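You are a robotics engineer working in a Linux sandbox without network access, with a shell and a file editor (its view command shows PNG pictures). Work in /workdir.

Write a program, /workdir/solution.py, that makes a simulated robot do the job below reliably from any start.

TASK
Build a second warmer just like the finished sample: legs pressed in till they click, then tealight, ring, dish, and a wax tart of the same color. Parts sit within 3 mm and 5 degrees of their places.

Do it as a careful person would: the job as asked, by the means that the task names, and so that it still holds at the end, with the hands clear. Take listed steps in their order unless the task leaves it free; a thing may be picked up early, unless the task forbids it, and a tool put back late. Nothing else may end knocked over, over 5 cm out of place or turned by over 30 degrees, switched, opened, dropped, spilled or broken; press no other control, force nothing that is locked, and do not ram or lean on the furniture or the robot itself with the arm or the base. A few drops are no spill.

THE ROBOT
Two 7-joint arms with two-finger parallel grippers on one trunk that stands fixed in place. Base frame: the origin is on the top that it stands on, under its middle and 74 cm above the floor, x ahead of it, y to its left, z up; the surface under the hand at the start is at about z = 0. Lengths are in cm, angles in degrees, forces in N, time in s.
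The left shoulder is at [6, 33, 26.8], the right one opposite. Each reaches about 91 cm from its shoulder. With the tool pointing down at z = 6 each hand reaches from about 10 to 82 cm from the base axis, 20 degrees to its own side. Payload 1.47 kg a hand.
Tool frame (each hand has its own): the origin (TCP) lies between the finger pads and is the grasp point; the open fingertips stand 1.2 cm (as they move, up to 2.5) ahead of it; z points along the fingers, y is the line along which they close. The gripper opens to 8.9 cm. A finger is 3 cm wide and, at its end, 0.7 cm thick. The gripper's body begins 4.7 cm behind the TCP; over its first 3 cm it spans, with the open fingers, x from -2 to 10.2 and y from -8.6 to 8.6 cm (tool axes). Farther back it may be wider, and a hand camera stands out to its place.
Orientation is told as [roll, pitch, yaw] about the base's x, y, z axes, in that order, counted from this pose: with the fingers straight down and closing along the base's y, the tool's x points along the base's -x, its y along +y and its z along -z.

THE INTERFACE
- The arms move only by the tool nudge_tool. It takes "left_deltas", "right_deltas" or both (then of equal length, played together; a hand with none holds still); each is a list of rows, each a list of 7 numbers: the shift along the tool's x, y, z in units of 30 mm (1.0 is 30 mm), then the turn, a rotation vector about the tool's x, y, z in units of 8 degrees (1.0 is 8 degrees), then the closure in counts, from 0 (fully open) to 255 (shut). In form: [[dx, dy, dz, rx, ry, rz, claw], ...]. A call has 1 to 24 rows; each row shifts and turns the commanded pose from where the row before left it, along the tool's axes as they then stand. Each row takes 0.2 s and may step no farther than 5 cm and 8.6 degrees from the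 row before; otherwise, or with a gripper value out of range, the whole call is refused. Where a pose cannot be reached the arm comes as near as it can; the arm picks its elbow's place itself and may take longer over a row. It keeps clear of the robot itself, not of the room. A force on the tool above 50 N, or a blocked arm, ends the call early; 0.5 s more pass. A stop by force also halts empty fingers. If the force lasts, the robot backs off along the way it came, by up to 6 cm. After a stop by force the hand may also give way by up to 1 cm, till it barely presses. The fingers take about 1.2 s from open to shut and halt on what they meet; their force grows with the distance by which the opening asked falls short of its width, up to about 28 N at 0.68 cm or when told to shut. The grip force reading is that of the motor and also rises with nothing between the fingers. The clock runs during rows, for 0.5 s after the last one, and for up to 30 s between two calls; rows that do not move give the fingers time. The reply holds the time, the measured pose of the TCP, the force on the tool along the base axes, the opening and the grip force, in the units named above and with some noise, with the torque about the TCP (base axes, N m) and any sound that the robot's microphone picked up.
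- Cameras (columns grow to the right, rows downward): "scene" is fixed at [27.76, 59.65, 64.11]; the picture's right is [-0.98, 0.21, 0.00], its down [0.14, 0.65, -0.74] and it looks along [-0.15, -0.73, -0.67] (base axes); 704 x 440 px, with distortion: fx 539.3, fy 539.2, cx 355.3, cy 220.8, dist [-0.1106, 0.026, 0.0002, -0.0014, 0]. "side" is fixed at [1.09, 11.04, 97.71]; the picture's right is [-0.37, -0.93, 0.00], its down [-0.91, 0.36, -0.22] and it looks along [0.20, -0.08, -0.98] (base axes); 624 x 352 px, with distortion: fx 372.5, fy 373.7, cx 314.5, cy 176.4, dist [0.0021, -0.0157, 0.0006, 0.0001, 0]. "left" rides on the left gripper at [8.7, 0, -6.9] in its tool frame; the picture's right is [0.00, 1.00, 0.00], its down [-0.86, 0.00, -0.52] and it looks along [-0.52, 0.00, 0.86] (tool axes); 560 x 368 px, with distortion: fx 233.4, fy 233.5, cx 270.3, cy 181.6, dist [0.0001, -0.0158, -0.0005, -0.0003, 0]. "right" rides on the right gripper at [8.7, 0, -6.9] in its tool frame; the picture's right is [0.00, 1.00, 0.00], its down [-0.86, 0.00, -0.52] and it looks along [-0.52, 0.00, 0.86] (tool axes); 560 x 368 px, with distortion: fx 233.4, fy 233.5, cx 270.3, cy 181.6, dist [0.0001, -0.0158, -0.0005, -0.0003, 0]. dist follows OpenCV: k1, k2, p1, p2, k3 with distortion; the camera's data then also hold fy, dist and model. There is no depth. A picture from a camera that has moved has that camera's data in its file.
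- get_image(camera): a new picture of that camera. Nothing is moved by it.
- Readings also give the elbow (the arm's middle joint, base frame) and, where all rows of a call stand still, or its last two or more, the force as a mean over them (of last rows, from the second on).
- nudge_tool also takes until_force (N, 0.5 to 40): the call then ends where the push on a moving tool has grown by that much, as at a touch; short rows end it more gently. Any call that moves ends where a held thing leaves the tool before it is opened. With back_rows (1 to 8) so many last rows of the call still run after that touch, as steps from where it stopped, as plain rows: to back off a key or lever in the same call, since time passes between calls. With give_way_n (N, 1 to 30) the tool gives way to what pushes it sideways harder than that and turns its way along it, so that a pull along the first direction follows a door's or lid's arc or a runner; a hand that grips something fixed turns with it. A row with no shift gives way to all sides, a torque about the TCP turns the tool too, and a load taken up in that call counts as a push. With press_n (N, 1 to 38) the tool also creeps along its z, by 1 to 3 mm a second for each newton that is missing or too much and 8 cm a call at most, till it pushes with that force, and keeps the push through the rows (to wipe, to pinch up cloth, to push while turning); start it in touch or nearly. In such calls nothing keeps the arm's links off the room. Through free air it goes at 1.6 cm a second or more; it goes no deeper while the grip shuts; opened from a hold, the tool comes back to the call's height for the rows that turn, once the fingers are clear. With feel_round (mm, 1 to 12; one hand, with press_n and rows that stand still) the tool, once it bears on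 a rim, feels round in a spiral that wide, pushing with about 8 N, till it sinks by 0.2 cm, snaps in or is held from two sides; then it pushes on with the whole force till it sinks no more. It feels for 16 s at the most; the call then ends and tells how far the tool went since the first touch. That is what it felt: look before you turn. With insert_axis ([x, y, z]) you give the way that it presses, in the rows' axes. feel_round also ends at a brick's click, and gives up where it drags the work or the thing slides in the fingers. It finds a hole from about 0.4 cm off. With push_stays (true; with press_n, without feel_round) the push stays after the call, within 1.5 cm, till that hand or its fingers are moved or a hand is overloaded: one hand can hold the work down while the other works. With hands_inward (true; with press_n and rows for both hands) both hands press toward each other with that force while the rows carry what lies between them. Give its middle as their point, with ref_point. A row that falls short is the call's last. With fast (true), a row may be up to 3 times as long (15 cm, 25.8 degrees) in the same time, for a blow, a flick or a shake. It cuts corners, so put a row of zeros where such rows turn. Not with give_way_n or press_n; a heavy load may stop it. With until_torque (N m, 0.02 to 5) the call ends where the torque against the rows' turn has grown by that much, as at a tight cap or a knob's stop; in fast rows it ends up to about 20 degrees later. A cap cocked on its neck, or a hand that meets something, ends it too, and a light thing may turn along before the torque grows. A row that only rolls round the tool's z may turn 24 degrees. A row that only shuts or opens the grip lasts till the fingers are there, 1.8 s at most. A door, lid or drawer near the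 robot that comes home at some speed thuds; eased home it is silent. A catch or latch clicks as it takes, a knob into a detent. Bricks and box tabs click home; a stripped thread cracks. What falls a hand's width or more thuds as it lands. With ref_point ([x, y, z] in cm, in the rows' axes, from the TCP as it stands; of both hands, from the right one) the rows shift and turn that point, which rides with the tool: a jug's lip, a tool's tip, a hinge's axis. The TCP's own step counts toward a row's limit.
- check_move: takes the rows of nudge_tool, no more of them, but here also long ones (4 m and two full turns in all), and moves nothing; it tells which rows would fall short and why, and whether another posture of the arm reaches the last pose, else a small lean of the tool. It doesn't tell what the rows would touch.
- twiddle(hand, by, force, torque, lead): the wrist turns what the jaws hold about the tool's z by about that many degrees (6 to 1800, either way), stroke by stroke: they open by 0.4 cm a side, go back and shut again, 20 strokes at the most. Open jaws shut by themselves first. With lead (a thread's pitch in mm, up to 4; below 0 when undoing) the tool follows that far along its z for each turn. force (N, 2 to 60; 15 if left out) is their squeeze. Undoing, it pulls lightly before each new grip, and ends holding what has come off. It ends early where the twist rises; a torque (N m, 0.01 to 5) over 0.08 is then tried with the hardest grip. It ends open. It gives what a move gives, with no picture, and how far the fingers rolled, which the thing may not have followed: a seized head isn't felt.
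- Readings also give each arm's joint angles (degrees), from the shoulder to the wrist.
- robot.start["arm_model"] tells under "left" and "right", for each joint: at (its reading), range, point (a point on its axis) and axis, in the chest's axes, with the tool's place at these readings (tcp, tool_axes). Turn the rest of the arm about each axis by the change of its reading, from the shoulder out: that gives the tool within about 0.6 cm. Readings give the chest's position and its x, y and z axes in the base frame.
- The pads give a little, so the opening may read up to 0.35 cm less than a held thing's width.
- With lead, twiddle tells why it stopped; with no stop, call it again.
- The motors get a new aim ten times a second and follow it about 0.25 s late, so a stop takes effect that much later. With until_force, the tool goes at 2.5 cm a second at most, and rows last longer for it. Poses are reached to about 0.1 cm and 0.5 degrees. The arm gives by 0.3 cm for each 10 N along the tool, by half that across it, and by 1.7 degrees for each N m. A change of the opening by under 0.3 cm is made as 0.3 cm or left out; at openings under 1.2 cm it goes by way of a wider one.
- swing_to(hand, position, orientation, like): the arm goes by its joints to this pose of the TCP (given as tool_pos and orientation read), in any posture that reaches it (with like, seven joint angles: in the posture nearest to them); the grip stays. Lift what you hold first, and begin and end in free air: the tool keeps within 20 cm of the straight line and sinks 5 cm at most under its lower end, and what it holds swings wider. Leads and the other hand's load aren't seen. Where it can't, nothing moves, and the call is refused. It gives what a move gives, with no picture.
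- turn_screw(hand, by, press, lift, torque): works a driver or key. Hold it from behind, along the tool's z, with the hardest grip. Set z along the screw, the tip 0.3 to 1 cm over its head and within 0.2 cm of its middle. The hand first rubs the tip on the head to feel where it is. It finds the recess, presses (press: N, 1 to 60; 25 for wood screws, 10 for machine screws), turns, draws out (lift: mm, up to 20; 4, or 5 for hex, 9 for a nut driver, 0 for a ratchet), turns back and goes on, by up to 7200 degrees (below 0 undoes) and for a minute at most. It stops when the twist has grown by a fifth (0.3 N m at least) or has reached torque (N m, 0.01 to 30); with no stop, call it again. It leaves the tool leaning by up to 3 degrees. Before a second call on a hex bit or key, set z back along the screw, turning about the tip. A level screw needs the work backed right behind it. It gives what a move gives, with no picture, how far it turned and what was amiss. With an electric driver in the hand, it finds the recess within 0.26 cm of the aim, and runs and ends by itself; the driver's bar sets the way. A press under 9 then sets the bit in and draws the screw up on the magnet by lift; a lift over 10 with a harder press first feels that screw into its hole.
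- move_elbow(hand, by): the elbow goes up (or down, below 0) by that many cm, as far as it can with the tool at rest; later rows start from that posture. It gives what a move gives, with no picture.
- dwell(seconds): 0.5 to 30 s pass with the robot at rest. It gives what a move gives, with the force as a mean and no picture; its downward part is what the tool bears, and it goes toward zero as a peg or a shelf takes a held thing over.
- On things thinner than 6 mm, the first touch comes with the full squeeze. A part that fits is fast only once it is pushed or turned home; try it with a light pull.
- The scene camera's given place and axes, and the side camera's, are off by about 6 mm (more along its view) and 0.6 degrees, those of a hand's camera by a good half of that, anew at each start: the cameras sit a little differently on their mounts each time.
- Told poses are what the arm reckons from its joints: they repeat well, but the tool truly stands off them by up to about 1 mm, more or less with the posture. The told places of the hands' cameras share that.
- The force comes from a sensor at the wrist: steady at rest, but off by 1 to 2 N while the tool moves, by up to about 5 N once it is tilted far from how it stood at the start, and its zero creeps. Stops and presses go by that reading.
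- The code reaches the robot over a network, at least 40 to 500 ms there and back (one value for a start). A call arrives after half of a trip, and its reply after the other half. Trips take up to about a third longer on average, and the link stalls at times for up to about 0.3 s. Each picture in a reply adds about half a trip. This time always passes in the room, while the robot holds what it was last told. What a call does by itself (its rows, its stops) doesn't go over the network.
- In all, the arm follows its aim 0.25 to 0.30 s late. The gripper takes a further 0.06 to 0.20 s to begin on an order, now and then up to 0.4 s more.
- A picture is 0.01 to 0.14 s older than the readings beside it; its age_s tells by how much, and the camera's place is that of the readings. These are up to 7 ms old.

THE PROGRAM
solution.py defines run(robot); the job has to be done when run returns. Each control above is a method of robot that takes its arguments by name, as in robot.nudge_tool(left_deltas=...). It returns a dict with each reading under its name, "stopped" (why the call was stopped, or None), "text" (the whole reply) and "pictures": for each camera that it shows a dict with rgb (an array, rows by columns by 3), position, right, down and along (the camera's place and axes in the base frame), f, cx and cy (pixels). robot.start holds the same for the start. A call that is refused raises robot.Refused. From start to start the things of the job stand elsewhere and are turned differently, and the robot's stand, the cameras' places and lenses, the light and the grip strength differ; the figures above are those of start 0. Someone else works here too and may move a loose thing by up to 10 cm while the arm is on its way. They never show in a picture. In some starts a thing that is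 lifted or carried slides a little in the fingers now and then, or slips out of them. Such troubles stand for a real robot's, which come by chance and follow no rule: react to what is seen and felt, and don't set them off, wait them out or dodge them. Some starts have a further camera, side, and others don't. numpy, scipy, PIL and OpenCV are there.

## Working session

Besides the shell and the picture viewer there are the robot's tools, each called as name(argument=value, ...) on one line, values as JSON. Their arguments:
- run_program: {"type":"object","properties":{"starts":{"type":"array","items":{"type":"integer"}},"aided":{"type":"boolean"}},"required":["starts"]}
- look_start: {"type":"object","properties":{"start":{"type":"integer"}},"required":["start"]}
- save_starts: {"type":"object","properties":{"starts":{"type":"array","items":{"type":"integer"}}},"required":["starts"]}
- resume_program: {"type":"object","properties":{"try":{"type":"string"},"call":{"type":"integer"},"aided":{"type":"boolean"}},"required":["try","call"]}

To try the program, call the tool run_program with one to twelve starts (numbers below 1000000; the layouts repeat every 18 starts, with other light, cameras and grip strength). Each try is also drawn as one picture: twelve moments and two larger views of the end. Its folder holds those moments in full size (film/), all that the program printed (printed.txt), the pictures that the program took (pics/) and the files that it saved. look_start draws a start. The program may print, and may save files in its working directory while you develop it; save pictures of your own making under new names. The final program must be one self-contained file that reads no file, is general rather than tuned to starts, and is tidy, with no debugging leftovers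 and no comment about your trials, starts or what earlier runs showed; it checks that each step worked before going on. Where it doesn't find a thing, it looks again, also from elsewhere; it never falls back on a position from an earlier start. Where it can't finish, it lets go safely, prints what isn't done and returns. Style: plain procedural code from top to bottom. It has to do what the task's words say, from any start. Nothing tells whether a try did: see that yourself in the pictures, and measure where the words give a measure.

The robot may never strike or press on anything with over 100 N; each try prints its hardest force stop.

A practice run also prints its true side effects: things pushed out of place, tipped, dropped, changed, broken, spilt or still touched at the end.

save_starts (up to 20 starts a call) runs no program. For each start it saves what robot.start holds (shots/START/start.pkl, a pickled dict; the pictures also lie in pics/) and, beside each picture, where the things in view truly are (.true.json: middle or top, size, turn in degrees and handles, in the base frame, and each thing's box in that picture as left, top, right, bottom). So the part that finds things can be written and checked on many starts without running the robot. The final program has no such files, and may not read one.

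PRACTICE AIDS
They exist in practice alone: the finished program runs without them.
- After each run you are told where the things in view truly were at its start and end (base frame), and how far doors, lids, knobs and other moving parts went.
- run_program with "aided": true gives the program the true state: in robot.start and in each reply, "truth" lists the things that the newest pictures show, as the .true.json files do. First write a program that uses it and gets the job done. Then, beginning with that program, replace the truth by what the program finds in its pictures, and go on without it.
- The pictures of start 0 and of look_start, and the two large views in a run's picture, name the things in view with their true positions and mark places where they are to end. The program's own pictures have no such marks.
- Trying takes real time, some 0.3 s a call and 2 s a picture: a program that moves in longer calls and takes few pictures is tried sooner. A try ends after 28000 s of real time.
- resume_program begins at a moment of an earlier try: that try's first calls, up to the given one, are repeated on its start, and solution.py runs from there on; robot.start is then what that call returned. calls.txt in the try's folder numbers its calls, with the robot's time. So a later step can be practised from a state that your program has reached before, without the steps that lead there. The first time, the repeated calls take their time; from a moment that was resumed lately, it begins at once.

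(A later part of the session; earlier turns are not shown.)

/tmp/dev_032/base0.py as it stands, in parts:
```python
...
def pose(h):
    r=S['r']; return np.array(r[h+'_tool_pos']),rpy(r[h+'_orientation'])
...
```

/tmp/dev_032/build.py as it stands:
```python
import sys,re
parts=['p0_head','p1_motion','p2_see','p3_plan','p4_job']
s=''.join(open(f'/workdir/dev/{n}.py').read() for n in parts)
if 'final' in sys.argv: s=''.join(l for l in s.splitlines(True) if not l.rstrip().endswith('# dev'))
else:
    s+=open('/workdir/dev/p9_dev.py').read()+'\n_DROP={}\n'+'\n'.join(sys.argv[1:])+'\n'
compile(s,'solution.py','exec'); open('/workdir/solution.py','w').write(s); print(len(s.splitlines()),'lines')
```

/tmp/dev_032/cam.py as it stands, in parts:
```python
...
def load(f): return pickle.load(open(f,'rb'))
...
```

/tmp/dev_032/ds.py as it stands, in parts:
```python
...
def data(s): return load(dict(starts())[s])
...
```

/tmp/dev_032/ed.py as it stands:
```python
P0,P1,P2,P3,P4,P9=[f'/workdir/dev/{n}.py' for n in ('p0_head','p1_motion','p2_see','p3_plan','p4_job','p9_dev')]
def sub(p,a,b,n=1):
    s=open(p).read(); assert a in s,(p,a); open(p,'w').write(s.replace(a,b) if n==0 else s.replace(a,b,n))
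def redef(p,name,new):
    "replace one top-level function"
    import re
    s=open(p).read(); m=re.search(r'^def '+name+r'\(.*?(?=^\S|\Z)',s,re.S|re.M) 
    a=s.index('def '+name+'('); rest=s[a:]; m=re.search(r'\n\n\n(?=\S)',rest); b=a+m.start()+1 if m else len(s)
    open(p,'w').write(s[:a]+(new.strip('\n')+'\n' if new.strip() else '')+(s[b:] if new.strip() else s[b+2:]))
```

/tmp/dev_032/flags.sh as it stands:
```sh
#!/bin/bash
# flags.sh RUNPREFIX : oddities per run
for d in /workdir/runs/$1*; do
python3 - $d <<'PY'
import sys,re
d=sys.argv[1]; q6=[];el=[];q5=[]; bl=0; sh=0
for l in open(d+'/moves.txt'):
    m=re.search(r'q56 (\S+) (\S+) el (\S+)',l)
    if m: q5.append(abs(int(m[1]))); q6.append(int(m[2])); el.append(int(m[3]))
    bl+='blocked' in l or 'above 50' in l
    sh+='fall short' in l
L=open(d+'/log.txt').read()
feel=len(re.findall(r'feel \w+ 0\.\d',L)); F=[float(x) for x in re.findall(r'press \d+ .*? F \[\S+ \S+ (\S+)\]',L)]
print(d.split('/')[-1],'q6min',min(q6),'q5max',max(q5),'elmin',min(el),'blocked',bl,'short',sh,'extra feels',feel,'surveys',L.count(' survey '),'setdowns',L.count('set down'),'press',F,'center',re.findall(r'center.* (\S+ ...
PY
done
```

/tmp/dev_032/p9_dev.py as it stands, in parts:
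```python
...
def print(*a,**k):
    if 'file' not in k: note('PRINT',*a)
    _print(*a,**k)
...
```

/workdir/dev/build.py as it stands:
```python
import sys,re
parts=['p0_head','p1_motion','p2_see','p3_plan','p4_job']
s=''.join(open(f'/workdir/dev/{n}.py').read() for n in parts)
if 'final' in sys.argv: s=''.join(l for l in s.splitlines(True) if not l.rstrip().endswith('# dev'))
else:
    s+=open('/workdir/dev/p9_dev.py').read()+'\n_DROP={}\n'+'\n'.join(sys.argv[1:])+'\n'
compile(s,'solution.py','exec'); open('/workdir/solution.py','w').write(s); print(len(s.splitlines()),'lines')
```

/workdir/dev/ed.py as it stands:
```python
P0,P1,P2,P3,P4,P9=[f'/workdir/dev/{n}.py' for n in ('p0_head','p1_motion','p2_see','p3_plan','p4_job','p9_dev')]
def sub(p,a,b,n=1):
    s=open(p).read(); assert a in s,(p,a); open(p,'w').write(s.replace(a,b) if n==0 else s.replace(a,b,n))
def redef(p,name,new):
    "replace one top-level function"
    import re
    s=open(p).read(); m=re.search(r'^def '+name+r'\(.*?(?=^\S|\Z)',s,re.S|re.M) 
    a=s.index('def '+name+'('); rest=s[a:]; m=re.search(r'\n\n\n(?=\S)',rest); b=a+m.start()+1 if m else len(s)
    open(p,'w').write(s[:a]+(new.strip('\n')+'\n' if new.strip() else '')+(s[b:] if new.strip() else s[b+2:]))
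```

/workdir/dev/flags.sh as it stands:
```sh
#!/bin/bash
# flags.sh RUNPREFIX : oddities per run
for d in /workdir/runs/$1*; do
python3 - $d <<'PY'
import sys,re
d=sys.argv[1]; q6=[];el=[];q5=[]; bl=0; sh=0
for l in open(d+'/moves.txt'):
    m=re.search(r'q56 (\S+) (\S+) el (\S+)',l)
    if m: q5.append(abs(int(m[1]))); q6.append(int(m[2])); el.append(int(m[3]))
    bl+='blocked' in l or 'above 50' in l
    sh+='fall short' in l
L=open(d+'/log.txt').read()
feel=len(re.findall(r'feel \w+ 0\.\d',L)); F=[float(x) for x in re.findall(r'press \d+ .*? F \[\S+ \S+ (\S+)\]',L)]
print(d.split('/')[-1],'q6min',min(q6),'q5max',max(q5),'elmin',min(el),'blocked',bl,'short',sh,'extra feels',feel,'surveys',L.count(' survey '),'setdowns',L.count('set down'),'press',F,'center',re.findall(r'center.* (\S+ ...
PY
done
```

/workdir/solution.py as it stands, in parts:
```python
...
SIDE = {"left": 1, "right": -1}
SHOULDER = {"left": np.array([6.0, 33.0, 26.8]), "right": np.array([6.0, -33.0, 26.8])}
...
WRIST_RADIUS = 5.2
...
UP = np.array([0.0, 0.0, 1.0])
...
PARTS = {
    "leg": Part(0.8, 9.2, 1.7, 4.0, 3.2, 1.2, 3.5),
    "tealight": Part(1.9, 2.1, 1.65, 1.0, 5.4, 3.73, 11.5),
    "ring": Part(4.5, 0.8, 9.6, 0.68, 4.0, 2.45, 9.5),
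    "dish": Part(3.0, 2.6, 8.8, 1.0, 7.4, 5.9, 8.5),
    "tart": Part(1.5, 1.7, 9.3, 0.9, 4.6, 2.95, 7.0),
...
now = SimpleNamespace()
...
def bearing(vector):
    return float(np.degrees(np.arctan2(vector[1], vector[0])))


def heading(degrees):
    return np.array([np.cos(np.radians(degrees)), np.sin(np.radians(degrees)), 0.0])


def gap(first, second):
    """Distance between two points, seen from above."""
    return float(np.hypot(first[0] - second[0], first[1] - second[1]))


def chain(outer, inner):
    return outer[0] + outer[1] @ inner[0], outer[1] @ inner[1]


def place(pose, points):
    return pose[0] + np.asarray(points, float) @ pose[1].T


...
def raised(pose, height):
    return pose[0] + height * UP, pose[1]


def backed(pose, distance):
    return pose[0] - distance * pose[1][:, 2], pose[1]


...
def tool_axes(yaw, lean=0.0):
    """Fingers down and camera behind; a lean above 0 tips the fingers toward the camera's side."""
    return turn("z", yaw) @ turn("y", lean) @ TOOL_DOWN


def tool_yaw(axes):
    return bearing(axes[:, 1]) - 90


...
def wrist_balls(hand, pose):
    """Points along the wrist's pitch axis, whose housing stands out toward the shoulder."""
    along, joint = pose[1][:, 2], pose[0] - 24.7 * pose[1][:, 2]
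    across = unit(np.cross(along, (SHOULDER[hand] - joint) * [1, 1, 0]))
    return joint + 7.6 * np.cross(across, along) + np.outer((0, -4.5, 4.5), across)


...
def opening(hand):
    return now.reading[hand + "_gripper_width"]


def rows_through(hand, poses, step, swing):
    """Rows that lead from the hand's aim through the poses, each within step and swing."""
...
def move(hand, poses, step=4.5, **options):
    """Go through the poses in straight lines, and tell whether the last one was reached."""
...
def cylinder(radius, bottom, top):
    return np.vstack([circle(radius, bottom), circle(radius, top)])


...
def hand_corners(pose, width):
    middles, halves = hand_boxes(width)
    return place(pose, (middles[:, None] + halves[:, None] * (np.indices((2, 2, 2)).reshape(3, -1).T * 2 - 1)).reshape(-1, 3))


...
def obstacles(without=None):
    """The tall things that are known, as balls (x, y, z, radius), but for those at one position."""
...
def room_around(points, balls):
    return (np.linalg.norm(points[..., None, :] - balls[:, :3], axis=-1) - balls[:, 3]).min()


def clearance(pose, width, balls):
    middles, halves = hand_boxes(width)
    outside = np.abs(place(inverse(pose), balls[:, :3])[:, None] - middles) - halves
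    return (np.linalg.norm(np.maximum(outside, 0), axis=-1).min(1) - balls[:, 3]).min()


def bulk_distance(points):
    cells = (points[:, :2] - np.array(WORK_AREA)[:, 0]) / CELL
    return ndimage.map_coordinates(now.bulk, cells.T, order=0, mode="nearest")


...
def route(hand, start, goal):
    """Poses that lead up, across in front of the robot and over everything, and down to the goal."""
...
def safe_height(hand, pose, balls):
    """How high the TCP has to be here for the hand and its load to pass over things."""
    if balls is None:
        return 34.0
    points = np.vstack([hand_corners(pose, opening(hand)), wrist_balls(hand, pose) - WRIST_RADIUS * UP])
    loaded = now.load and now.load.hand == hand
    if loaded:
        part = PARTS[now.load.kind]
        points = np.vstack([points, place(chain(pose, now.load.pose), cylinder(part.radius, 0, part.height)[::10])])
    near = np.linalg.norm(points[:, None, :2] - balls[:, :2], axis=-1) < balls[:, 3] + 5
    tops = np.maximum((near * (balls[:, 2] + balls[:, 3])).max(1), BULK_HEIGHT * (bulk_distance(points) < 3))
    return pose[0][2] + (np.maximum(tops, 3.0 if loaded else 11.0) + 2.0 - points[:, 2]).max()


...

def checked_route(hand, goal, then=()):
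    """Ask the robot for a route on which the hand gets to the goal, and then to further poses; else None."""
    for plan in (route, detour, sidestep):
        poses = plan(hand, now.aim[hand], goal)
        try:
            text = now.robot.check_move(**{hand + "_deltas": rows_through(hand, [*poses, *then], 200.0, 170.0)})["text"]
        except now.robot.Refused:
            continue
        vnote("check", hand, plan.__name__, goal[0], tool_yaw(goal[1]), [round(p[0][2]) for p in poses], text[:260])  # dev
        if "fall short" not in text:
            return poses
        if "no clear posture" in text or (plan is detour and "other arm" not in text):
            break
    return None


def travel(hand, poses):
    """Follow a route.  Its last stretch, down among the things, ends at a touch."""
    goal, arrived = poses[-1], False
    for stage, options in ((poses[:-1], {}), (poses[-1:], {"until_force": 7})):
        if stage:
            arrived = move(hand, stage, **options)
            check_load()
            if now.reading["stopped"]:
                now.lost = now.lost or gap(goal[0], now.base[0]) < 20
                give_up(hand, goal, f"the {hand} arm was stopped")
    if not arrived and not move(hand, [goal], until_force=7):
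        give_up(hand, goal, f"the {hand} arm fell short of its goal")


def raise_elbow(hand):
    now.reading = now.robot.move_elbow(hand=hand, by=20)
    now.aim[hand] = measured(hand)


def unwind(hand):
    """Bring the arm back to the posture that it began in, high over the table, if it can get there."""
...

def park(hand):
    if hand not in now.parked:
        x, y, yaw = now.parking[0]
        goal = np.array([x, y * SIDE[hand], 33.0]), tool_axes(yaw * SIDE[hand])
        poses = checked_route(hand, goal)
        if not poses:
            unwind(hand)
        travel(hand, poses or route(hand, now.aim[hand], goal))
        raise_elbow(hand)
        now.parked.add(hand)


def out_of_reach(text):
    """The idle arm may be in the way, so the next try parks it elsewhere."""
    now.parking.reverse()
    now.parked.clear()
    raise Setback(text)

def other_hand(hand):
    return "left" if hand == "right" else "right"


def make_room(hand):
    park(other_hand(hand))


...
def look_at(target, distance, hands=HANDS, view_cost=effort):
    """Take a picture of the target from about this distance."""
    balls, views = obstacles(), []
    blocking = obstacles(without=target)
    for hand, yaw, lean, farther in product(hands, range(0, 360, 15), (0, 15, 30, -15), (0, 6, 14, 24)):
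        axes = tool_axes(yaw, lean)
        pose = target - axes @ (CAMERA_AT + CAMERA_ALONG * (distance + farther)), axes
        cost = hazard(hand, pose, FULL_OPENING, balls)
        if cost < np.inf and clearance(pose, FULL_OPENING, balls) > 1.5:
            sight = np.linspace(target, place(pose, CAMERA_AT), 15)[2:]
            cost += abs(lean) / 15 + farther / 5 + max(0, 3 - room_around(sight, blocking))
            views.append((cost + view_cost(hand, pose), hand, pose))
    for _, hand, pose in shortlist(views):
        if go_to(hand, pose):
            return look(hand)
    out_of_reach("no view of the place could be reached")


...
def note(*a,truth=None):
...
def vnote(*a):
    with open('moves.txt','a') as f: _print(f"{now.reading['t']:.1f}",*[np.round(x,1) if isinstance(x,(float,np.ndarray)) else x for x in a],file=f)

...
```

```bash
cd /workdir; grep -n "PRINT" runs/037_start141/log.txt; grep -n -B12 -A14 "19.9" runs/037_start141/moves.txt | head -70 | cut -c1-330
```

```text
4:117 #11 PRINT Setback: no view of the place could be reached. 
5:132 #11 PRINT Setback: the right arm fell short of its goal. 
6:139 #11 PRINT Setback: the right arm fell short of its goal. 
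7:146 #11 PRINT Setback: the right arm fell short of its goal. 
8:153 #11 PRINT Setback: the right arm fell short of its goal. 
9:159 #11 PRINT Setback: the right arm fell short of its goal. 
10:166 #11 PRINT Setback: the right arm fell short of its goal. 
11:172 #11 PRINT Setback: the right arm fell short of its goal. 
12:179 #11 PRINT Setback: the right arm fell short of its goal. 
13:187 #11 PRINT Setback: the right arm fell short of its goal. 
14:196 #11 PRINT Setback: the right arm fell short of its goal. 
15:205 #11 PRINT Setback: the right arm fell short of its goal. 
16:214 #11 PRINT Setback: the right arm fell short of its goal. 
17:222 #11 PRINT Setback: the right arm fell short of its goal. 
18:231 #11 PRINT Setback: the right arm fell short of its goal. 
19:240 #11 PRINT Setback: the right arm fell short of its goal. 
20:240 #11 PRINT Not done: finding the parts, leg 1, leg 2, leg 3, tealight, ring, dish, tart, centering the tart. 
37-67.7 check left route [ 21.7 -25.4  18.4] -255.0 [38, 34, 30, 26, 22, 18, 18] left hand would fall short: row 6, 7 (row 6: the arm would meet the other arm; short by 5.8 cm and 11.0 degrees; no clear posture reaches the last pose from here)
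38-67.7 check left route [ 22.9 -24.9  18.4] -240.0 [38, 34, 30, 26, 22, 18, 18] left hand would fall short: row 6, 7 (row 6: the arm would meet the other arm; short by 6.1 cm and 12.0 degrees; no clear posture reaches the last pose from here; it does with the tool turned by [-15.0, 26.0, 0.0] degrees about the base axes)
39-67.7 check left route [ 23.9 -24.2  18.4] -225.0 [38, 34, 30, 26, 22, 18, 18] left hand would fall short: row 6, 7 (row 6: the arm would meet the other arm; short by 4.1 cm and 7.0 degrees; no clear posture reaches the last pose from here; it does with the tool turned by [0.0, 15.0, 0.0] degrees about the base axes)
40-67.7 check left route [ 24.6 -23.2  18.4] -210.0 [38, 34, 30, 26, 22, 18, 18] every row is in reach
41-77.7 left 21 {} [24.55, -23.26, 18.35] [-0.1, 0.1, 150.1] F [0.5, 0.0, 0.0] w 8.88 q56 41 75 el 46  
42-78.5 left 1 {'until_force': 7} [24.69, -23.14, 18.28] [-0.1, 0.0, 150.1] F [0.2, -0.2, 0.1] w 8.88 q56 41 75 el 46  
43-78.5 check left route [ 19.8 -20.6   9.9] -30.0 [19, 19, 19, 19, 10] left hand would fall short: row 2, 3, 4, 5 (row 2: the arm would meet the other arm; short by 1.9 cm and 45.0 degrees; another posture of the arm reaches the last pose)
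44-78.5 check left detour [ 19.8 -20.6   9.9] -30.0 [18, 22, 26, 30, 30, 30, 30, 23, 17, 14, 10] every row is in reach
45-84.7 left 24 {} [42.48, 12.07, 30.23] [0.0, 0.3, 111.0] F [0.0, 0.2, 0.0] w 8.88 q56 15 76 el 56  
46-90.2 left 24 {} [19.79, -20.56, 14.25] [-0.1, -0.2, -30.3] F [0.0, 0.3, -0.1] w 8.88 q56 -29 60 el 50  
47-92.6 left 1 {'until_force': 7} [19.86, -20.51, 9.82] [0.1, -0.1, -30.1] F [0.1, 0.2, 0.1] w 8.88 q56 -33 55 el 49  
48-92.6 check left route [ 18.9 -24.2  15.9] 75.0 [14, 14, 16, 16] left hand would fall short: row 2, 3, 4 (row 2: the arm would meet the other arm; short by 1.5 cm and 11.0 degrees; no clear posture reaches the last pose from here; it does with the tool turned by [-15.0, 26.0, 0.0] degrees about the base axes)
49:92.6 check left route [ 19.9 -24.3  15.9] 90.0 [14, 14, 16, 16] left hand would fall short: row 2, 3, 4 (row 2: the arm would meet the other arm; short by 2.3 cm and 19.0 degrees; no clear posture reaches the last pose from here; it does with the tool turned by [-21.0, 21.0, 0.0] degrees about the base axes)
50:92.6 check left route [ 19.9 -20.7  16.4] 60.0 [14, 15, 16, 16] left hand would fall short: row 3, 4 (row 3: the arm would meet the other arm; short by 5.7 cm and 35.0 degrees; no clear posture reaches the last pose from here; it does with the tool turned by [-29.0, -7.0, 5.0] degrees about the base axes)
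51-92.6 check left route [ 16.3 -21.6  15.9] 15.0 [14, 16, 16] left hand would fall short: row 2, 3 (row 2: the arm would meet the other arm; short by 3.9 cm and 45.0 degrees; no clear posture reaches the last pose from here; it does with the tool turned by [-26.0, 15.0, 0.0] degrees about the base axes)
52:92.6 check left route [ 19.9 -20.7  16.4] 75.0 [15, 15, 16, 16] left hand would fall short: row 1, 3, 4 (row 1: the arm would meet the other arm; short by 0.7 cm and 0.0 degrees; no clear posture reaches the last pose from here; it does with the tool turned by [-8.0, 13.0, -3.0] degrees about the base axes)
53-92.6 check left route [ 20.9 -24.2  15.9] -255.0 [19, 19, 19, 16] left hand would fall short: row 1, 2, 3, 4 (row 1: the arm would meet the other arm; short by 4.5 cm and 0.0 degrees; no clear posture reaches the last pose from here; it does with the tool turned by [-29.0, -8.0, 0.0] degrees about the base axes)
54-92.6 check left route [ 16.2 -20.6  15.9] 0.0 [14, 16, 16] left hand would fall short: row 2, 3 (row 2: the arm would meet the other arm; short by 3.9 cm and 30.0 degrees; no clear posture reaches the last pose from here; it does with the tool turned by [-21.0, 21.0, 0.0] degrees about the base axes)
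55-92.6 check left route [ 21.7 -23.8  15.9] -240.0 [14, 19, 19, 19, 16] left hand would fall short: row 2, 3, 4, 5 (row 2: the arm would meet the other arm; short by 2.3 cm and 13.0 degrees; no clear posture reaches the last pose from here; it does with the tool turned by [-26.0, -15.0, 0.0] degrees about the base axes)
56:92.6 check left route [ 19.9 -20.7  16.4] 30.0 [15, 16, 16] left hand would fall short: row 1, 2, 3 (row 1: the arm would meet the other arm; short by 0.4 cm and 0.0 degrees; no clear posture reaches the last pose from here; it does with the tool turned by [-14.0, 4.0, 3.0] degrees about the base axes)
57:92.6 check left route [ 19.9 -27.4  21. ] 90.0 [14, 15, 21, 21] left hand would fall short: row 2, 3, 4 (row 2: the arm would meet the other arm; short by 3.6 cm and 27.0 degrees; no clear posture reaches the last pose from here)
58-92.6 check left route [ 19.4 -22.3  22.1] 75.0 [14, 16, 22, 22] left hand would fall short: row 3, 4 (row 3: the arm would meet the other arm; short by 9.0 cm and 48.0 degrees; no clear posture reaches the last pose from here; it does with the tool turned by [-29.0, 8.0, 0.0] degrees about the base axes)
59-92.6 check left route [ 21.7 -27.2  21. ] -255.0 [17, 17, 21, 21] left hand would fall short: row 1, 2, 3, 4 (row 1: the arm would meet the other arm; short by 3.2 cm and 0.0 degrees; no clear posture reaches the last pose from here)
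60:92.6 check left route [ 19.9 -17.   15.9] 90.0 [19, 19, 19, 16] left hand would fall short: row 1, 2 (row 1: the arm would meet the other arm; short by 4.9 cm and 0.0 degrees; another posture of the arm reaches the last pose)
61:92.6 check left detour [ 19.9 -17.   15.9] 90.0 [14, 17, 23, 30, 31, 31, 29, 21, 16, 16] every row is in reach
62-99.9 left 24 {} [42.34, 12.09, 30.83] [-2.1, 22.4, 104.2] F [0.1, 0.4, 0.2] w 8.88 q56 41 68 el 54  
63:104.1 left 14 {} [19.96, -16.93, 16.03] [0.3, 30.2, 90.4] F [0.2, 0.1, 0.3] w 8.88 q56 79 40 el 51  
64:104.9 left 1 {'until_force': 7} [19.95, -17.0, 15.98] [0.0, 30.1, 90.0] F [0.0, 0.1, 0.4] w 8.88 q56 78 40 el 51  
65-104.9 check left route [ 20.  -20.7   9.9] -210.0 [16, 15, 10] left hand would fall short: row 2, 3 (row 2: the arm would meet the other arm; short by 1.0 cm and 16.0 degrees; no clear posture reaches the last pose from here; it does with the tool turned by [-8.0, -13.0, 0.0] degrees about the base axes)
66-104.9 check left route [ 20.  -20.7   9.9] -225.0 [16, 15, 10] left hand would fall short: row 2, 3 (row 2: the arm would meet the other arm; short by 0.5 cm and 7.0 degrees; no clear posture reaches the last pose from here; it does with the tool turned by [-11.0, -11.0, 0.0] degrees about the base axes)
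67-104.9 check left route [ 20.  -20.7   9.9] -195.0 [18, 18, 18, 10] left hand would fall short: row 3, 4 (row 3: the arm would meet the other arm; short by 3.9 cm and 21.0 degrees; another posture of the arm reaches the last pose)
68-104.9 check left detour [ 20.  -20.7   9.9] -195.0 [16, 21, 29, 30, 30, 30, 26, 17, 14, 10] every row is in reach
69-111.1 left 24 {} [40.53, 9.27, 28.97] [-0.2, 0.0, -153.4] F [0.3, -0.1, 0.4] w 8.88 q56 41 89 el 48  
70-113.7 left 10 {} [20.08, -20.48, 14.33] [-0.1, -0.1, 165.2] F [0.5, 0.3, -0.2] w 8.88 q56 48 70 el 46  
71:116.9 left 1 {'until_force': 7} [19.91, -20.72, 9.87] [0.1, 0.0, 164.8] F [0.3, 0.2, -0.2] w 8.88 q56 48 63 el 45  
72-116.9 check left route [ 21.7 -17.4  15.9] -120.0 [19, 19, 19, 16] left hand would fall short: row 1 (row 1: the arm would meet the other arm; short by 8.2 cm and 0.0 degrees; another posture of the arm reaches the last pose)
73-116.9 check left detour [ 21.7 -17.4  15.9] -120.0 [14, 17, 26, 30, 30, 30, 30, 21, 16, 16] left hand would fall short: row 1 (row 1: the arm would meet the other arm; short by 3.7 cm and 0.0 degrees; another posture of the arm reaches the last pose)
74-116.9 check left sidestep [ 21.7 -17.4  15.9] -120.0 [14, 14, 19, 19, 19, 16] left hand would fall short: row 1 (row 1: the arm would meet the other arm; short by 3.3 cm and 0.0 degrees; another posture of the arm reaches the last pose)
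75-116.9 check left route [ 22.5 -18.   15.9] -135.0 [14, 16, 16] left hand would fall short: row 1 (row 1: the arm would meet the other arm; short by 3.7 cm and 0.0 degrees; another posture of the arm reaches the last pose)
76-116.9 check left detour [ 22.5 -18.   15.9] -135.0 [14, 17, 26, 30, 30, 30, 21, 16, 16] left hand would fall short: row 1 (row 1: the arm would meet the other arm; short by 3.7 cm and 0.0 degrees; another posture of the arm reaches the last pose)
77-116.9 check left sidestep [ 22.5 -18.   15.9] -135.0 [14, 14, 14, 16, 16] left hand would fall short: row 1 (row 1: the arm would meet the other arm; short by 3.3 cm and 0.0 degrees; another posture of the arm reaches the last pose)
78-116.9 check left route [ 23.1 -18.8  15.9] -150.0 [14, 16, 16] left hand would fall short: row 1 (row 1: the arm would meet the other arm; short by 3.7 cm and 0.0 degrees; another posture of the arm reaches the last pose)
79-116.9 check left detour [ 23.1 -18.8  15.9] -150.0 [14, 17, 26, 30, 30, 30, 21, 17, 16] left hand would fall short: row 1 (row 1: the arm would meet the other arm; short by 3.7 cm and 0.0 degrees; another posture of the arm reaches the last pose)
80-116.9 check left sidestep [ 23.1 -18.8  15.9] -150.0 [14, 14, 14, 16, 16] left hand would fall short: row 1 (row 1: the arm would meet the other arm; short by 3.3 cm and 0.0 degrees; another posture of the arm reaches the last pose)
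81:116.9 check left route [ 19.9 -20.6  16.4] -135.0 [15, 16, 16] left hand would fall short: row 1, 2, 3 (row 1: the arm would meet the other arm; short by 4.0 cm and 0.0 degrees; no clear posture reaches the last pose from here; it does with the tool turned by [-20.0, -20.0, -8.0] degrees about the base axes)
82-116.9 check left route [ 20.9 -17.   15.9] -105.0 [19, 19, 19, 16] left hand would fall short: row 1 (row 1: the arm would meet the other arm; short by 8.2 cm and 0.0 degrees; another posture of the arm reaches the last pose)
83-116.9 check left detour [ 20.9 -17.   15.9] -105.0 [14, 17, 26, 30, 30, 30, 30, 21, 16, 16] left hand would fall short: row 1 (row 1: the arm would meet the other arm; short by 3.7 cm and 0.0 degrees; another posture of the arm reaches the last pose)
84-116.9 check left sidestep [ 20.9 -17.   15.9] -105.0 [14, 14, 19, 19, 19, 16] left hand would fall short: row 1 (row 1: the arm would meet the other arm; short by 3.3 cm and 0.0 degrees; another posture of the arm reaches the last pose)
85-116.9 check left route [ 23.3 -14.7  21. ] -120.0 [19, 19, 21, 21] left hand would fall short: row 1 (row 1: the arm would meet the other arm; short by 8.2 cm and 0.0 degrees; another posture of the arm reaches the last pose)
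86-116.9 check left detour [ 23.3 -14.7  21. ] -120.0 [14, 17, 26, 30, 30, 30, 24, 21, 21] left hand would fall short: row 1 (row 1: the arm would meet the other arm; short by 3.7 cm and 0.0 degrees; another posture of the arm reaches the last pose)
87-116.9 check left sidestep [ 23.3 -14.7  21. ] -120.0 [14, 14, 19, 19, 21, 21] left hand would fall short: row 1 (row 1: the arm would meet the other arm; short by 3.3 cm and 0.0 degrees; another posture of the arm reaches the last pose)
88:116.9 check left route [ 19.9 -20.6  16.4] -120.0 [19, 19, 19, 16] left hand would fall short: row 1, 3, 4 (row 1: the arm would meet the other arm; short by 8.0 cm and 0.0 degrees; no clear posture reaches the last pose from here; it does with the tool turned by [-29.0, -7.0, -6.0] degrees about the base axes)
89-116.9 check left route [ 21.7 -13.8  14.5] -105.0 [19, 19, 19, 14] left hand would fall short: row 1 (row 1: the arm would meet the other arm; short by 8.4 cm and 0.0 degrees; another posture of the arm reaches the last pose)
90-116.9 check left detour [ 21.7 -13.8  14.5] -105.0 [14, 17, 26, 30, 31, 31, 30, 20, 15, 14] left hand would fall short: row 1 (row 1: the arm would meet the other arm; short by 3.7 cm and 0.0 degrees; another posture of the arm reaches the last pose)
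91-116.9 check left sidestep [ 21.7 -13.8  14.5] -105.0 [14, 14, 19, 19, 19, 14] left hand would fall short: row 1 (row 1: the arm would meet the other arm; short by 3.3 cm and 0.0 degrees; another posture of the arm reaches the last pose)
92-116.9 check left route [ 24.9 -15.6  14.5] -135.0 [15, 15, 14] left hand would fall short: row 1 (row 1: the arm would meet the other arm; short by 4.7 cm and 0.0 degrees; another posture of the arm reaches the last pose)
93-116.9 check left detour [ 24.9 -15.6  14.5] -135.0 [14, 17, 26, 30, 31, 31, 20, 18, 14] left hand would fall short: row 1 (row 1: the arm would meet the other arm; short by 3.7 cm and 0.0 degrees; another posture of the arm reaches the last pose)
94-116.9 check left sidestep [ 24.9 -15.6  14.5] -135.0 [14, 14, 15, 15, 14] left hand would fall short: row 1 (row 1: the arm would meet the other arm; short by 3.3 cm and 0.0 degrees; another posture of the arm reaches the last pose)
95-116.9 check left route [ 21.7 -14.1  21. ] -105.0 [19, 19, 21, 21] left hand would fall short: row 1 (row 1: the arm would meet the other arm; short by 8.2 cm and 0.0 degrees; another posture of the arm reaches the last pose)
96-116.9 check left detour [ 21.7 -14.1  21. ] -105.0 [14, 17, 26, 30, 30, 30, 30, 24, 21, 21] left hand would fall short: row 1 (row 1: the arm would meet the other arm; short by 3.7 cm and 0.0 degrees; another posture of the arm reaches the last pose)
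97-116.9 check left sidestep [ 21.7 -14.1  21. ] -105.0 [14, 14, 19, 19, 21, 21] left hand would fall short: row 1 (row 1: the arm would meet the other arm; short by 3.3 cm and 0.0 degrees; another posture of the arm reaches the last pose)
98-116.9 check left route [ 23.5 -21.6  15.9] -195.0 [14, 16, 16] left hand would fall short: row 1 (row 1: the arm would meet the other arm; short by 3.7 cm and 0.0 degrees; another posture of the arm reaches the last pose)
99-116.9 check left detour [ 23.5 -21.6  15.9] -195.0 [14, 17, 26, 30, 26, 21, 16, 16] left hand would fall short: row 1 (row 1: the arm would meet the other arm; short by 3.7 cm and 0.0 degrees; another posture of the arm reaches the last pose)
100-116.9 check left sidestep [ 23.5 -21.6  15.9] -195.0 [14, 14, 14, 16, 16] left hand would fall short: row 1 (row 1: the arm would meet the other arm; short by 3.3 cm and 0.0 degrees; another posture of the arm reaches the last pose)
101:116.9 check left route [ 19.9 -20.6  16.4] -105.0 [19, 19, 19, 16] left hand would fall short: row 1, 3, 4 (row 1: the arm would meet the other arm; short by 8.0 cm and 0.0 degrees; no clear posture reaches the last pose from here; it does with the tool turned by [-8.0, 13.0, 3.0] degrees about the base axes)
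102:116.9 check left route [ 19.9 -20.6  16.4] -195.0 [15, 16, 16] left hand would fall short: row 1, 2, 3 (row 1: the arm would meet the other arm; short by 4.0 cm and 0.0 degrees; no clear posture reaches the last pose from here; it does with the tool turned by [-28.0, 8.0, -8.0] degrees about the base axes)
103-116.9 check left route [ 22.7 -10.1  27.9] -105.0 [19, 19, 28, 28] left hand would fall short: row 1 (row 1: the arm would meet the other arm; short by 8.2 cm and 0.0 degrees; another posture of the arm reaches the last pose)
104-116.9 check left detour [ 22.7 -10.1  27.9] -105.0 [14, 17, 26, 30, 30, 30, 30, 28, 28] left hand would fall short: row 1 (row 1: the arm would meet the other arm; short by 3.7 cm and 0.0 degrees; another posture of the arm reaches the last pose)
105-116.9 check left sidestep [ 22.7 -10.1  27.9] -105.0 [14, 14, 17, 21, 28, 28] left hand would fall short: row 1 (row 1: the arm would meet the other arm; short by 3.3 cm and 0.0 degrees; another posture of the arm reaches the last pose)
106:116.9 check left route [ 19.9 -20.6  16.4] -90.0 [19, 19, 19, 16] left hand would fall short: row 1, 3, 4 (row 1: the arm would meet the other arm; short by 8.0 cm and 0.0 degrees; no clear posture reaches the last pose from here; it does with the tool turned by [0.0, 14.0, 4.0] degrees about the base axes)
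```

```bash
cd /workdir; cp -r dev dev_bak_037; cat > /tmp/e1.py <<'EOF'
import sys; sys.path.insert(0,'/workdir/dev')
from ed import *
redef(P3,'sidestep','''
def shortfall(hand, poses):
    """The robot's own words on why the hand would not get through these poses; empty if it would."""
    try:
        text = now.robot.check_move(**{hand + "_deltas": rows_through(hand, poses, 200.0, 170.0)})["text"]
    except now.robot.Refused as refusal:
        return f"refused: {refusal}"
    vnote("check", hand, len(poses), poses[-1][0], tool_yaw(poses[-1][1]), [round(p[0][2]) for p in poses], text[:260])  # dev
    return text if "fall short" in text else ""
''')
redef(P3,'checked_route','''
def checked_route(hand, goal, then=()):
    """A route on which the hand gets to the goal, and then to further poses, or None."""
    for plan in (route, detour):
        poses = plan(hand, now.aim[hand], goal)
        trouble = shortfall(hand, [*poses, *then])
        if not trouble:
            return poses
        if "no clear posture" in trouble:
            break
    return None


def get_clear(hand):
    """Where the other arm's shoulder keeps the hand from rising, work it up and away step by step."""
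    for _ in range(6):
        position, axes = now.aim[hand]
        shoulder = SHOULDER[other_hand(hand)]
        if not now.base or position[2] > 24 or gap(position, shoulder) > 34:
            return
        if "other arm" not in shortfall(hand, [raised(now.aim[hand], 28 - position[2])]):
            return
        ways = [4 * heading(bearing(position - shoulder) + angle) for angle in (0, 45, -45, 90, -90)]
        steps = [4 * UP] + [way + rise * UP for rise in (4, 0.5) for way in ways]
        room = min(room_for(hand, now.aim[hand]) - 0.1, 1.0)
        for step in steps:
            poses = [(position + share * step, axes) for share in (0.5, 1.0)]
            if all(room_for(hand, pose) > room for pose in poses) and not shortfall(hand, poses):
                move(hand, poses, 1.5, until_force=6)
                note("get clear", hand, step, now.aim[hand][0])  # dev
                break
        else:
            return
''')
sub(P3,'''def bulk_distance(points):''','''def load_points(hand, pose):
    """Points round what the hand holds, if anything, with the hand at this pose."""
    if not now.load or now.load.hand != hand:
        return np.zeros((0, 3))
    part = PARTS[now.load.kind]
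    return place(chain(pose, now.load.pose), cylinder(part.radius, 0, part.height)[::10])


def room_for(hand, pose):
    """How far the hand and its load are from the known things at this pose."""
    balls = obstacles()
    return min(clearance(pose, opening(hand), balls), room_around(np.vstack([pose[0], load_points(hand, pose)]), balls))


def bulk_distance(points):''')
sub(P3,'''    points = np.vstack([hand_corners(pose, opening(hand)), wrist_balls(hand, pose) - WRIST_RADIUS * UP])
    loaded = now.load and now.load.hand == hand
    if loaded:
        part = PARTS[now.load.kind]
        points = np.vstack([points, place(chain(pose, now.load.pose), cylinder(part.radius, 0, part.height)[::10])])
''','''    load = load_points(hand, pose)
    points = np.vstack([hand_corners(pose, opening(hand)), wrist_balls(hand, pose) - WRIST_RADIUS * UP, load])
''')
sub(P3,'3.0 if loaded else 11.0','3.0 if len(load) else 11.0')
redef(P3,'park','''
def park(hand):
    """Put the arm out to its side; one that is there already may stay if it cannot get to its place."""
    if hand in now.parked:
        return
    get_clear(hand)
    x, y, yaw = now.parking[0]
    goal = np.array([x, y * SIDE[hand], 33.0]), tool_axes(yaw * SIDE[hand])
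    poses = checked_route(hand, goal)
    if poses:
        travel(hand, poses)
    elif now.aim[hand][0][1] * SIDE[hand] < 55 or now.aim[hand][0][2] < 30:
        unwind(hand)
        travel(hand, route(hand, now.aim[hand], goal))
    raise_elbow(hand)
    now.parked.add(hand)
''')
sub(P3,'''def make_room(hand):
    park(''','''def make_room(hand):
    get_clear(hand)
    park(''')
sub(P3,'''            views.append((cost + view_cost''','''            cost += max(0, 24 - gap(backed(pose, 15)[0], SHOULDER[other_hand(hand)])) / 1.5
            views.append((cost + view_cost''')
EOF
python3 /tmp/e1.py; python3 dev/build.py; sed -i 's|/ 1.5\(\s*\)$|/ 1.5\1|' solution.py; python3 - <<'EOF'
s=open('/workdir/solution.py').read()
a="SHOULDER[other_hand(hand)])) / 1.5"
assert a in s
open('/workdir/solution.py','w').write(s.replace(a,"SHOULDER[other_hand(hand)])) * 0"))
EOF
```

```text
1796 lines
```

run_program(starts=[141])

```text
start 141: the program ran to its end; ended at 574 s after 479 calls; force stops 0; side effects: none; picture: runs/038_start141/film.png
truly, at the start (base frame, cm): warmer base middle [19.8, -20.5, 1.2], turned 8.0 degrees; tall tealight middle [11.6, 13.3, 1.1], turned -83.0 degrees; warmer ring middle [28.4, -36.2, 1.1], turned -18.0 degrees; warmer dish middle [20.3, -58.5, 1.3], turned -158.0 degrees; pink wax tart middle [6.5, -6.3, 0.9], turned 123.0 degrees; brass leg middle [21.9, 3.1, 5.9], turned -100.0 degrees; brass leg middle [21.0, -1.8, 5.9], turned -100.0 degrees; brass leg middle [20.1, -6.8, 5.9], turned -100.0 degrees; sample warmer middle [40.0, -22.0, 7.7], turned -90.0 degrees; leaflet middle [50.6, -60.0, 13.3], turned 90.0 degrees; leg block middle [21.0, -1.8, 1.0], turned -100.0 degrees; green wax tart middle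 [29.0, -47.0, 0.9], turned -90.0 degrees; ring rest middle [33.4, -35.6, 0.5], turned -67.0 degrees
truly, at the end (base frame, cm): warmer base middle [19.8, -20.5, 1.2], turned 8.0 degrees; tall tealight middle [19.9, -20.6, 2.7], turned -32.0 degrees; warmer ring middle [19.9, -20.5, 10.0], turned 8.0 degrees; warmer dish middle [19.9, -20.5, 10.1], turned -15.0 degrees; pink wax tart middle [19.9, -20.4, 10.2], turned -172.0 degrees; brass leg middle [23.2, -21.9, 6.3], turned 162.0 degrees; brass leg middle [17.0, -22.7, 6.3], turned -19.0 degrees; brass leg middle [19.4, -17.0, 6.3], turned -122.0 degrees
Setback: the fingers did not close on the ring.
Setback: the fingers did not close on the tart.
The warmer is built.
```

```bash
cd /workdir; grep -E "get clear|PRINT|grip |pregrasp (ring|tart)|recognize (ring|tart)" runs/038_start141/log.txt | cut -c1-200; bash dev/flags.sh 038
```

```text
97 #9 get clear left [0.00 0.00 4.00] [19.83 -20.60 13.89] 
100 #9 get clear left [2.98 2.67 0.50] [22.79 -17.92 14.37] 
122 #11 get clear left [0.00 0.00 4.00] [19.98 -20.60 13.87] 
125 #11 get clear left [2.99 2.65 4.00] [22.99 -17.95 17.87] 
178 #17 grip leg right cost 2.20 yaw -105.00 lean 0.00 crowd 0.00 at [0.00 0.00 7.73] True 
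216 #20 grip leg right cost 2.43 yaw -120.00 lean 0.00 crowd 0.00 at [0.00 0.00 7.73] True 
272 #23 grip leg left cost 7.60 yaw -240.00 lean 30.00 crowd 0.00 at [0.51 -0.00 7.39] True 
319 #26 grip tealight left cost 2.45 yaw -255.00 lean 0.00 crowd 0.03 at [0.40 -0.00 3.57] True 
355 #29 get clear left [3.32 2.23 4.00] [24.41 -20.63 19.72] 
359 #30 recognize ring 0.81 [28.36 -36.15 0.71] 
377 #30 grip ring right cost 7.70 yaw -166.94 lean 9.16 crowd 1.07 at [2.81 -1.63 2.65] True 
378 #31 pregrasp ring 0.82 [28.47 -36.08 0.68] 
390 #31 PRINT Setback: the fingers did not close on the ring. 
397 #32 recognize ring 0.86 [28.43 -35.69 0.70] 
406 #32 grip ring right cost 6.96 yaw -257.43 lean 9.06 crowd 3.99 at [1.62 2.81 2.65] True 
407 #33 pregrasp ring 0.81 [28.42 -35.69 0.77] 
446 #36 grip dish right cost 2.21 yaw -225.00 lean 0.00 crowd 0.69 at [0.40 -0.00 3.77] True 
484 #40 recognize tart 0.80 [6.50 -6.27 0.00] 
489 #40 grip tart right cost 3.66 yaw -225.00 lean 0.00 crowd 0.10 at [0.00 0.00 3.31] True 
490 #41 pregrasp tart 0.82 [6.48 -6.29 0.00] 
498 #41 PRINT Setback: the fingers did not close on the tart. 
505 #42 recognize tart 0.75 [9.54 -13.88 0.00] 
526 #42 grip tart left cost 3.85 yaw 30.00 lean 0.00 crowd 0.00 at [0.00 0.00 3.31] True 
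527 #43 pregrasp tart 0.71 [9.43 -13.93 0.00] 
574 #46 PRINT The warmer is built. 
038_start141 q6min 11 q5max 54 elmin 36 blocked 0 short 72 extra feels 0 surveys 1 setdowns 0 press [16.5, 21.7, 23.5] center ['0.09']
```

```bash
cd /workdir; awk '($1>376 && $1<393) || ($1>488 && $1<500)' runs/038_start141/moves.txt | grep -v check | cut -c1-220
```

```text
377.2 right 2 {'until_force': 7} [27.84, -40.36, 10.55] [-4.4, 8.1, -167.7] F [-0.4, -0.3, -0.5] w 3.15 q56 -15 46 el 50  
378.4 right 1 {} [27.84, -40.36, 10.54] [-4.3, 8.1, -167.7] F [-0.6, -0.3, -0.4] w 3.96 q56 -15 46 el 50  
381.2 right 3 {'until_force': 6} [28.61, -39.8, 5.43] [-5.0, 7.1, -167.8] F [-0.7, -0.5, -0.3] w 3.96 q56 -14 29 el 54  
382.6 right 4 {'until_force': 5} [28.86, -39.63, 3.68] [-5.0, 7.2, -167.8] F [-0.7, 0.2, -0.1] w 3.96 q56 -13 21 el 55  
384.7 right 7 {'until_force': 4} [28.87, -39.57, 3.05] [-5.0, 7.1, -167.8] F [-0.6, -0.1, -0.1] w 3.96 q56 -12 19 el 56  
390.3 right 1 {} [29.0, -39.56, 3.09] [-4.6, 7.7, -167.8] F [-1.7, 0.0, 3.1] w 3.08 q56 -12 18 el 55  
391.3 right 1 {} [28.89, -39.5, 2.98] [-4.9, 7.3, -167.8] F [-0.7, 0.2, -0.2] w 3.96 q56 -12 18 el 56  
392.7 right 4 {} [28.97, -39.53, 8.04] [-4.8, 7.3, -167.8] F [-0.5, -0.2, -0.3] w 3.96 q56 -14 37 el 53  
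488.7 right 1 {'until_force': 7} [6.57, -6.28, 10.77] [-0.2, 0.1, 135.0] F [-0.4, -0.3, 0.0] w 6.65 q56 54 67 el 45  
490.1 right 1 {} [6.56, -6.27, 10.78] [-0.2, 0.1, 135.0] F [-0.6, -0.2, 0.1] w 4.65 q56 54 67 el 45  
493.2 right 3 {'until_force': 6} [6.41, -6.27, 5.86] [-0.2, 0.1, 135.0] F [-0.5, -0.3, 0.1] w 4.65 q56 52 45 el 51  
494.6 right 4 {'until_force': 5} [6.43, -6.26, 3.91] [0.1, -0.4, 135.0] F [-0.7, 0.0, -0.1] w 4.65 q56 51 36 el 53  
496.6 right 7 {'until_force': 4} [6.44, -6.25, 3.26] [-0.1, 0.1, 135.0] F [-0.5, -0.3, 0.1] w 4.65 q56 47 32 el 54  
498.2 right 1 {} [6.44, -6.26, 3.25] [-0.1, 0.1, 135.0] F [-0.7, -0.2, 0.1] w 0.0 q56 47 32 el 54  
499.7 right 1 {} [6.44, -6.26, 3.25] [-0.1, 0.1, 135.0] F [-0.6, -0.1, 0.0] w 3.2 q56 47 32 el 54  
```

```bash
cd /workdir; python3 - <<'EOF'
import pickle,glob
D=pickle.load(open('runs/032_start19/data.pkl','rb'))
for t in D[2]['truth']: print(t)
for d in D:
    for t in d['truth'] or []:
        if t['tilt']>60: print(t); raise SystemExit
EOF
cat dev/x_flip.py; cat dev/ds.py | head -30; cat dev/mont.py; grep -n "PRINT\|dish" runs/037_start143/log.txt | cut -c1-160 | head -30
```

```text
{'name': 'warmer base', 'centre': [18.3, 2.1, 1.2], 'size': [11.0, 11.0, 2.4], 'yaw': -124.0, 'tilt': 0, 'foot_top_z': [0.0, 2.4]}
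{'name': 'tall tealight', 'centre': [32.1, 29.4, 1.1], 'size': [3.8, 3.8, 2.1], 'yaw': -25.0, 'tilt': 0, 'foot_top_z': [0.0, 2.1]}
{'name': 'warmer ring', 'centre': [18.7, -15.7, 1.4], 'size': [9.0, 9.0, 0.8], 'yaw': 92.0, 'tilt': 0, 'foot_top_z': [1.0, 1.8]}
{'name': 'warmer dish', 'centre': [21.6, -31.1, 1.3], 'size': [6.0, 6.0, 2.6], 'yaw': -26.0, 'tilt': 0, 'foot_top_z': [0.0, 2.6]}
{'name': 'pink wax tart', 'centre': [11.8, 22.4, 0.9], 'size': [3.0, 3.0, 1.7], 'yaw': 76.0, 'tilt': 0, 'foot_top_z': [0.0, 1.7]}
{'name': 'brass leg', 'centre': [40.3, 18.3, 5.9], 'size': [1.6, 1.6, 9.2], 'yaw': -115.0, 'tilt': 0, 'foot_top_z': [1.3, 10.5]}
{'name': 'brass leg', 'centre': [38.2, 13.8, 5.9], 'size': [1.6, 1.6, 9.2], 'yaw': -115.0, 'tilt': 0, 'foot_top_z': [1.3, 10.5]}
{'name': 'brass leg', 'centre': [36.0, 9.3, 5.9], 'size': [1.6, 1.6, 9.2], 'yaw': -115.0, 'tilt': 0, 'foot_top_z': [1.3, 10.5]}
{'name': 'green wax tart', 'centre': [34.0, -27.0, 0.9], 'size': [3.0, 3.0, 1.7], 'yaw': -90.0, 'tilt': 0, 'foot_top_z': [0.0, 1.7]}
{'name': 'ring rest', 'centre': [21.3, -16.6, 0.5], 'size': [7.6, 10.0, 1.0], 'yaw': -90.0, 'tilt': 0, 'foot_top_z': [0.0, 1.0]}
{'name': 'leaflet', 'centre': [55.6, -40.0, 13.3], 'size': [42.0, 19.3, 26.5], 'yaw': 90.0, 'tilt': 0, 'foot_top_z': [0.0, 26.5]}
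{'name': 'sample warmer', 'centre': [45.0, -2.0, 7.7], 'size': [12.0, 12.0, 15.4], 'yaw': -90.0, 'tilt': 0, 'foot_top_z': [0.0, 15.4]}
{'name': 'brass leg', 'centre': [15.9, 2.6, 3.1], 'size': [1.6, 1.6, 9.2], 'yaw': -34.0, 'tilt': 92, 'foot_top_z': [1.8, 4.4]}
def get_ready():
    park('right')
    if not now.surveys:
        now.surveys=1
        for pos,o,like in (([42.,12.,32.],[0.,0.,149.],[-30,0,0,90,174,-79,0]),([50.,30.,40.],[0.,-75.,0.],[0,-30,0,70,0,-40,0]),([55.,33.,30.],[0.,0.,90.],[0,10,0,80,180,-70,90])):
            now.reading=now.robot.swing_to(hand='left',position=pos,orientation=o,like=like); now.aim['left']=measured('left')
            print(now.reading['left_joint angles'])
            if now.reading['left_joint angles'][5]<0: raise Setback('flip')
    print(now.reading['left_joint angles'], now.reading['left_tool_pos'])
def install_leg(n): pass
def install(n): pass
def center_tart(): pass
import sys,glob,pickle,numpy as np
sys.path.insert(0,'/workdir/dev')
from cam import *
def starts(): return sorted((int(f.split('start')[1].split('/')[0]),f) for f in glob.glob('/workdir/runs/01[12]_start*/data.pkl'))
def data(s): return load(dict(starts())[s])
def things(D,tags=None):
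    T={}
    for d in D:
        if tags and d['tag'] not in tags: continue
        for t in d['truth']:
            if 'size' in t: T[t['name']+(str(t['centre']) if 'brass' in t['name'] else '')]=t
    return T
def crop(d,P,half,n=120):
    uv=proj(d,P); dist=np.dot(np.array(P)-d['position'],d['along']); r=half*d['f']/dist
    if dist<1 or not(0<uv[0]<560 and 0<uv[1]<368): return None
    M=np.array([[2*r/n,0,uv[0]-r],[0,2*r/n,uv[1]-r]])
    return cv2.warpAffine(d['rgb'][...,::-1].copy(),M,(n,n),flags=cv2.INTER_CUBIC|cv2.WARP_INVERSE_MAP)
import cv2,numpy as np,sys
def mont(files,out,cols=2,scale=1.0):
    ims=[cv2.imread(f) if isinstance(f,str) else f for f in files]
    h=max(i.shape[0] for i in ims); w=max(i.shape[1] for i in ims)
    ims=[cv2.copyMakeBorder(i,0,h-i.shape[0],0,w-i.shape[1],cv2.BORDER_CONSTANT) for i in ims]
    while len(ims)%cols: ims.append(ims[0]*0)
    m=np.vstack([np.hstack(ims[i:i+cols]) for i in range(0,len(ims),cols)])
    cv2.imwrite(out,cv2.resize(m,None,fx=scale,fy=scale,interpolation=cv2.INTER_CUBIC if scale>1 else cv2.INTER_AREA))
if __name__=='__main__': mont(sys.argv[4:],sys.argv[1],int(sys.argv[2]),float(sys.argv[3]))
1:75 #7 survey [50.50 -15.70 0.00] [-0.01 0.36] standing 3 base 0.96 [ 29. -33.] ring 0.87 [ 62. -53.] dish 0.95 [ 38. -52.] tealight 0.94 [ 15. -18.] tart 0.95
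53:425 #32 PRINT Setback: the ring did not go into its seat. 
59:455 #35 recognize dish 0.97 [38.31 -52.07 0.00] 
60:460 #35 grip dish right cost 0.95 yaw -210.00 lean 0.00 crowd 0.04 at [0.40 -0.00 3.77] True 
61:462 #36 pregrasp dish 0.96 [38.29 -52.07 0.00] 
62:474 #36 PRINT Setback: the dish slipped out of the fingers. 
63:482 #37 recognize dish 0.19 [37.10 -55.67 0.00] 
64:485 #38 recognize dish 0.50 [37.33 -55.88 0.00] 
66:547 #47 survey [50.80 -15.40 0.00] [-0.01 0.36] standing 0 base 0.66 [ 29. -33.] ring 0.17 [ 28. -40.] dish 0.91 [ 36. -55.] tealight 0.32 [28. 70.] tart 0.9
67:563 #48 recognize dish 0.18 [37.16 -56.32 0.00] 
68:566 #49 recognize dish 0.44 [37.40 -56.32 0.00] 
69:575 #50 recognize dish 0.10 [37.02 -22.40 0.00] 
70:575 #50 recognize dish 0.11 [34.87 -20.65 0.00] 
71:579 #51 recognize dish 0.14 [37.10 -22.45 0.00] 
72:579 #51 recognize dish 0.11 [33.60 -19.55 0.00] 
73:579 #51 recognize dish 0.19 [45.59 -12.05 0.00] 
75:640 #60 survey [50.20 -16.30 0.00] [-0.01 0.36] standing 0 base 0.78 [ 29. -33.] ring 0.20 [ 29. -39.] dish 0.90 [ 36. -55.] tealight 0.35 [28. 69.] tart 0.9
76:651 #61 recognize dish 0.12 [29.86 -16.91 0.00] 
77:651 #61 recognize dish 0.10 [37.12 -21.52 0.00] 
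78:651 #61 recognize dish 0.08 [33.08 -18.19 0.00] 
79:656 #62 recognize dish 0.15 [30.00 -16.54 0.00] 
80:656 #62 recognize dish 0.14 [36.81 -22.18 0.00] 
81:656 #62 recognize dish 0.10 [32.25 -18.45 0.00] 
82:673 #63 recognize dish 0.20 [37.13 -56.24 0.00] 
83:677 #64 recognize dish 0.46 [37.41 -56.31 0.00] 
84:691 #65 recognize dish 0.27 [24.77 69.16 0.00] 
85:691 #65 recognize dish 0.22 [27.39 70.33 0.00] 
86:694 #66 recognize dish 0.19 [25.69 70.23 0.00] 
87:694 #66 PRINT Setback: the dish was not found. 
88:704 #67 recognize dish 0.14 [30.39 -16.08 0.00] 
```

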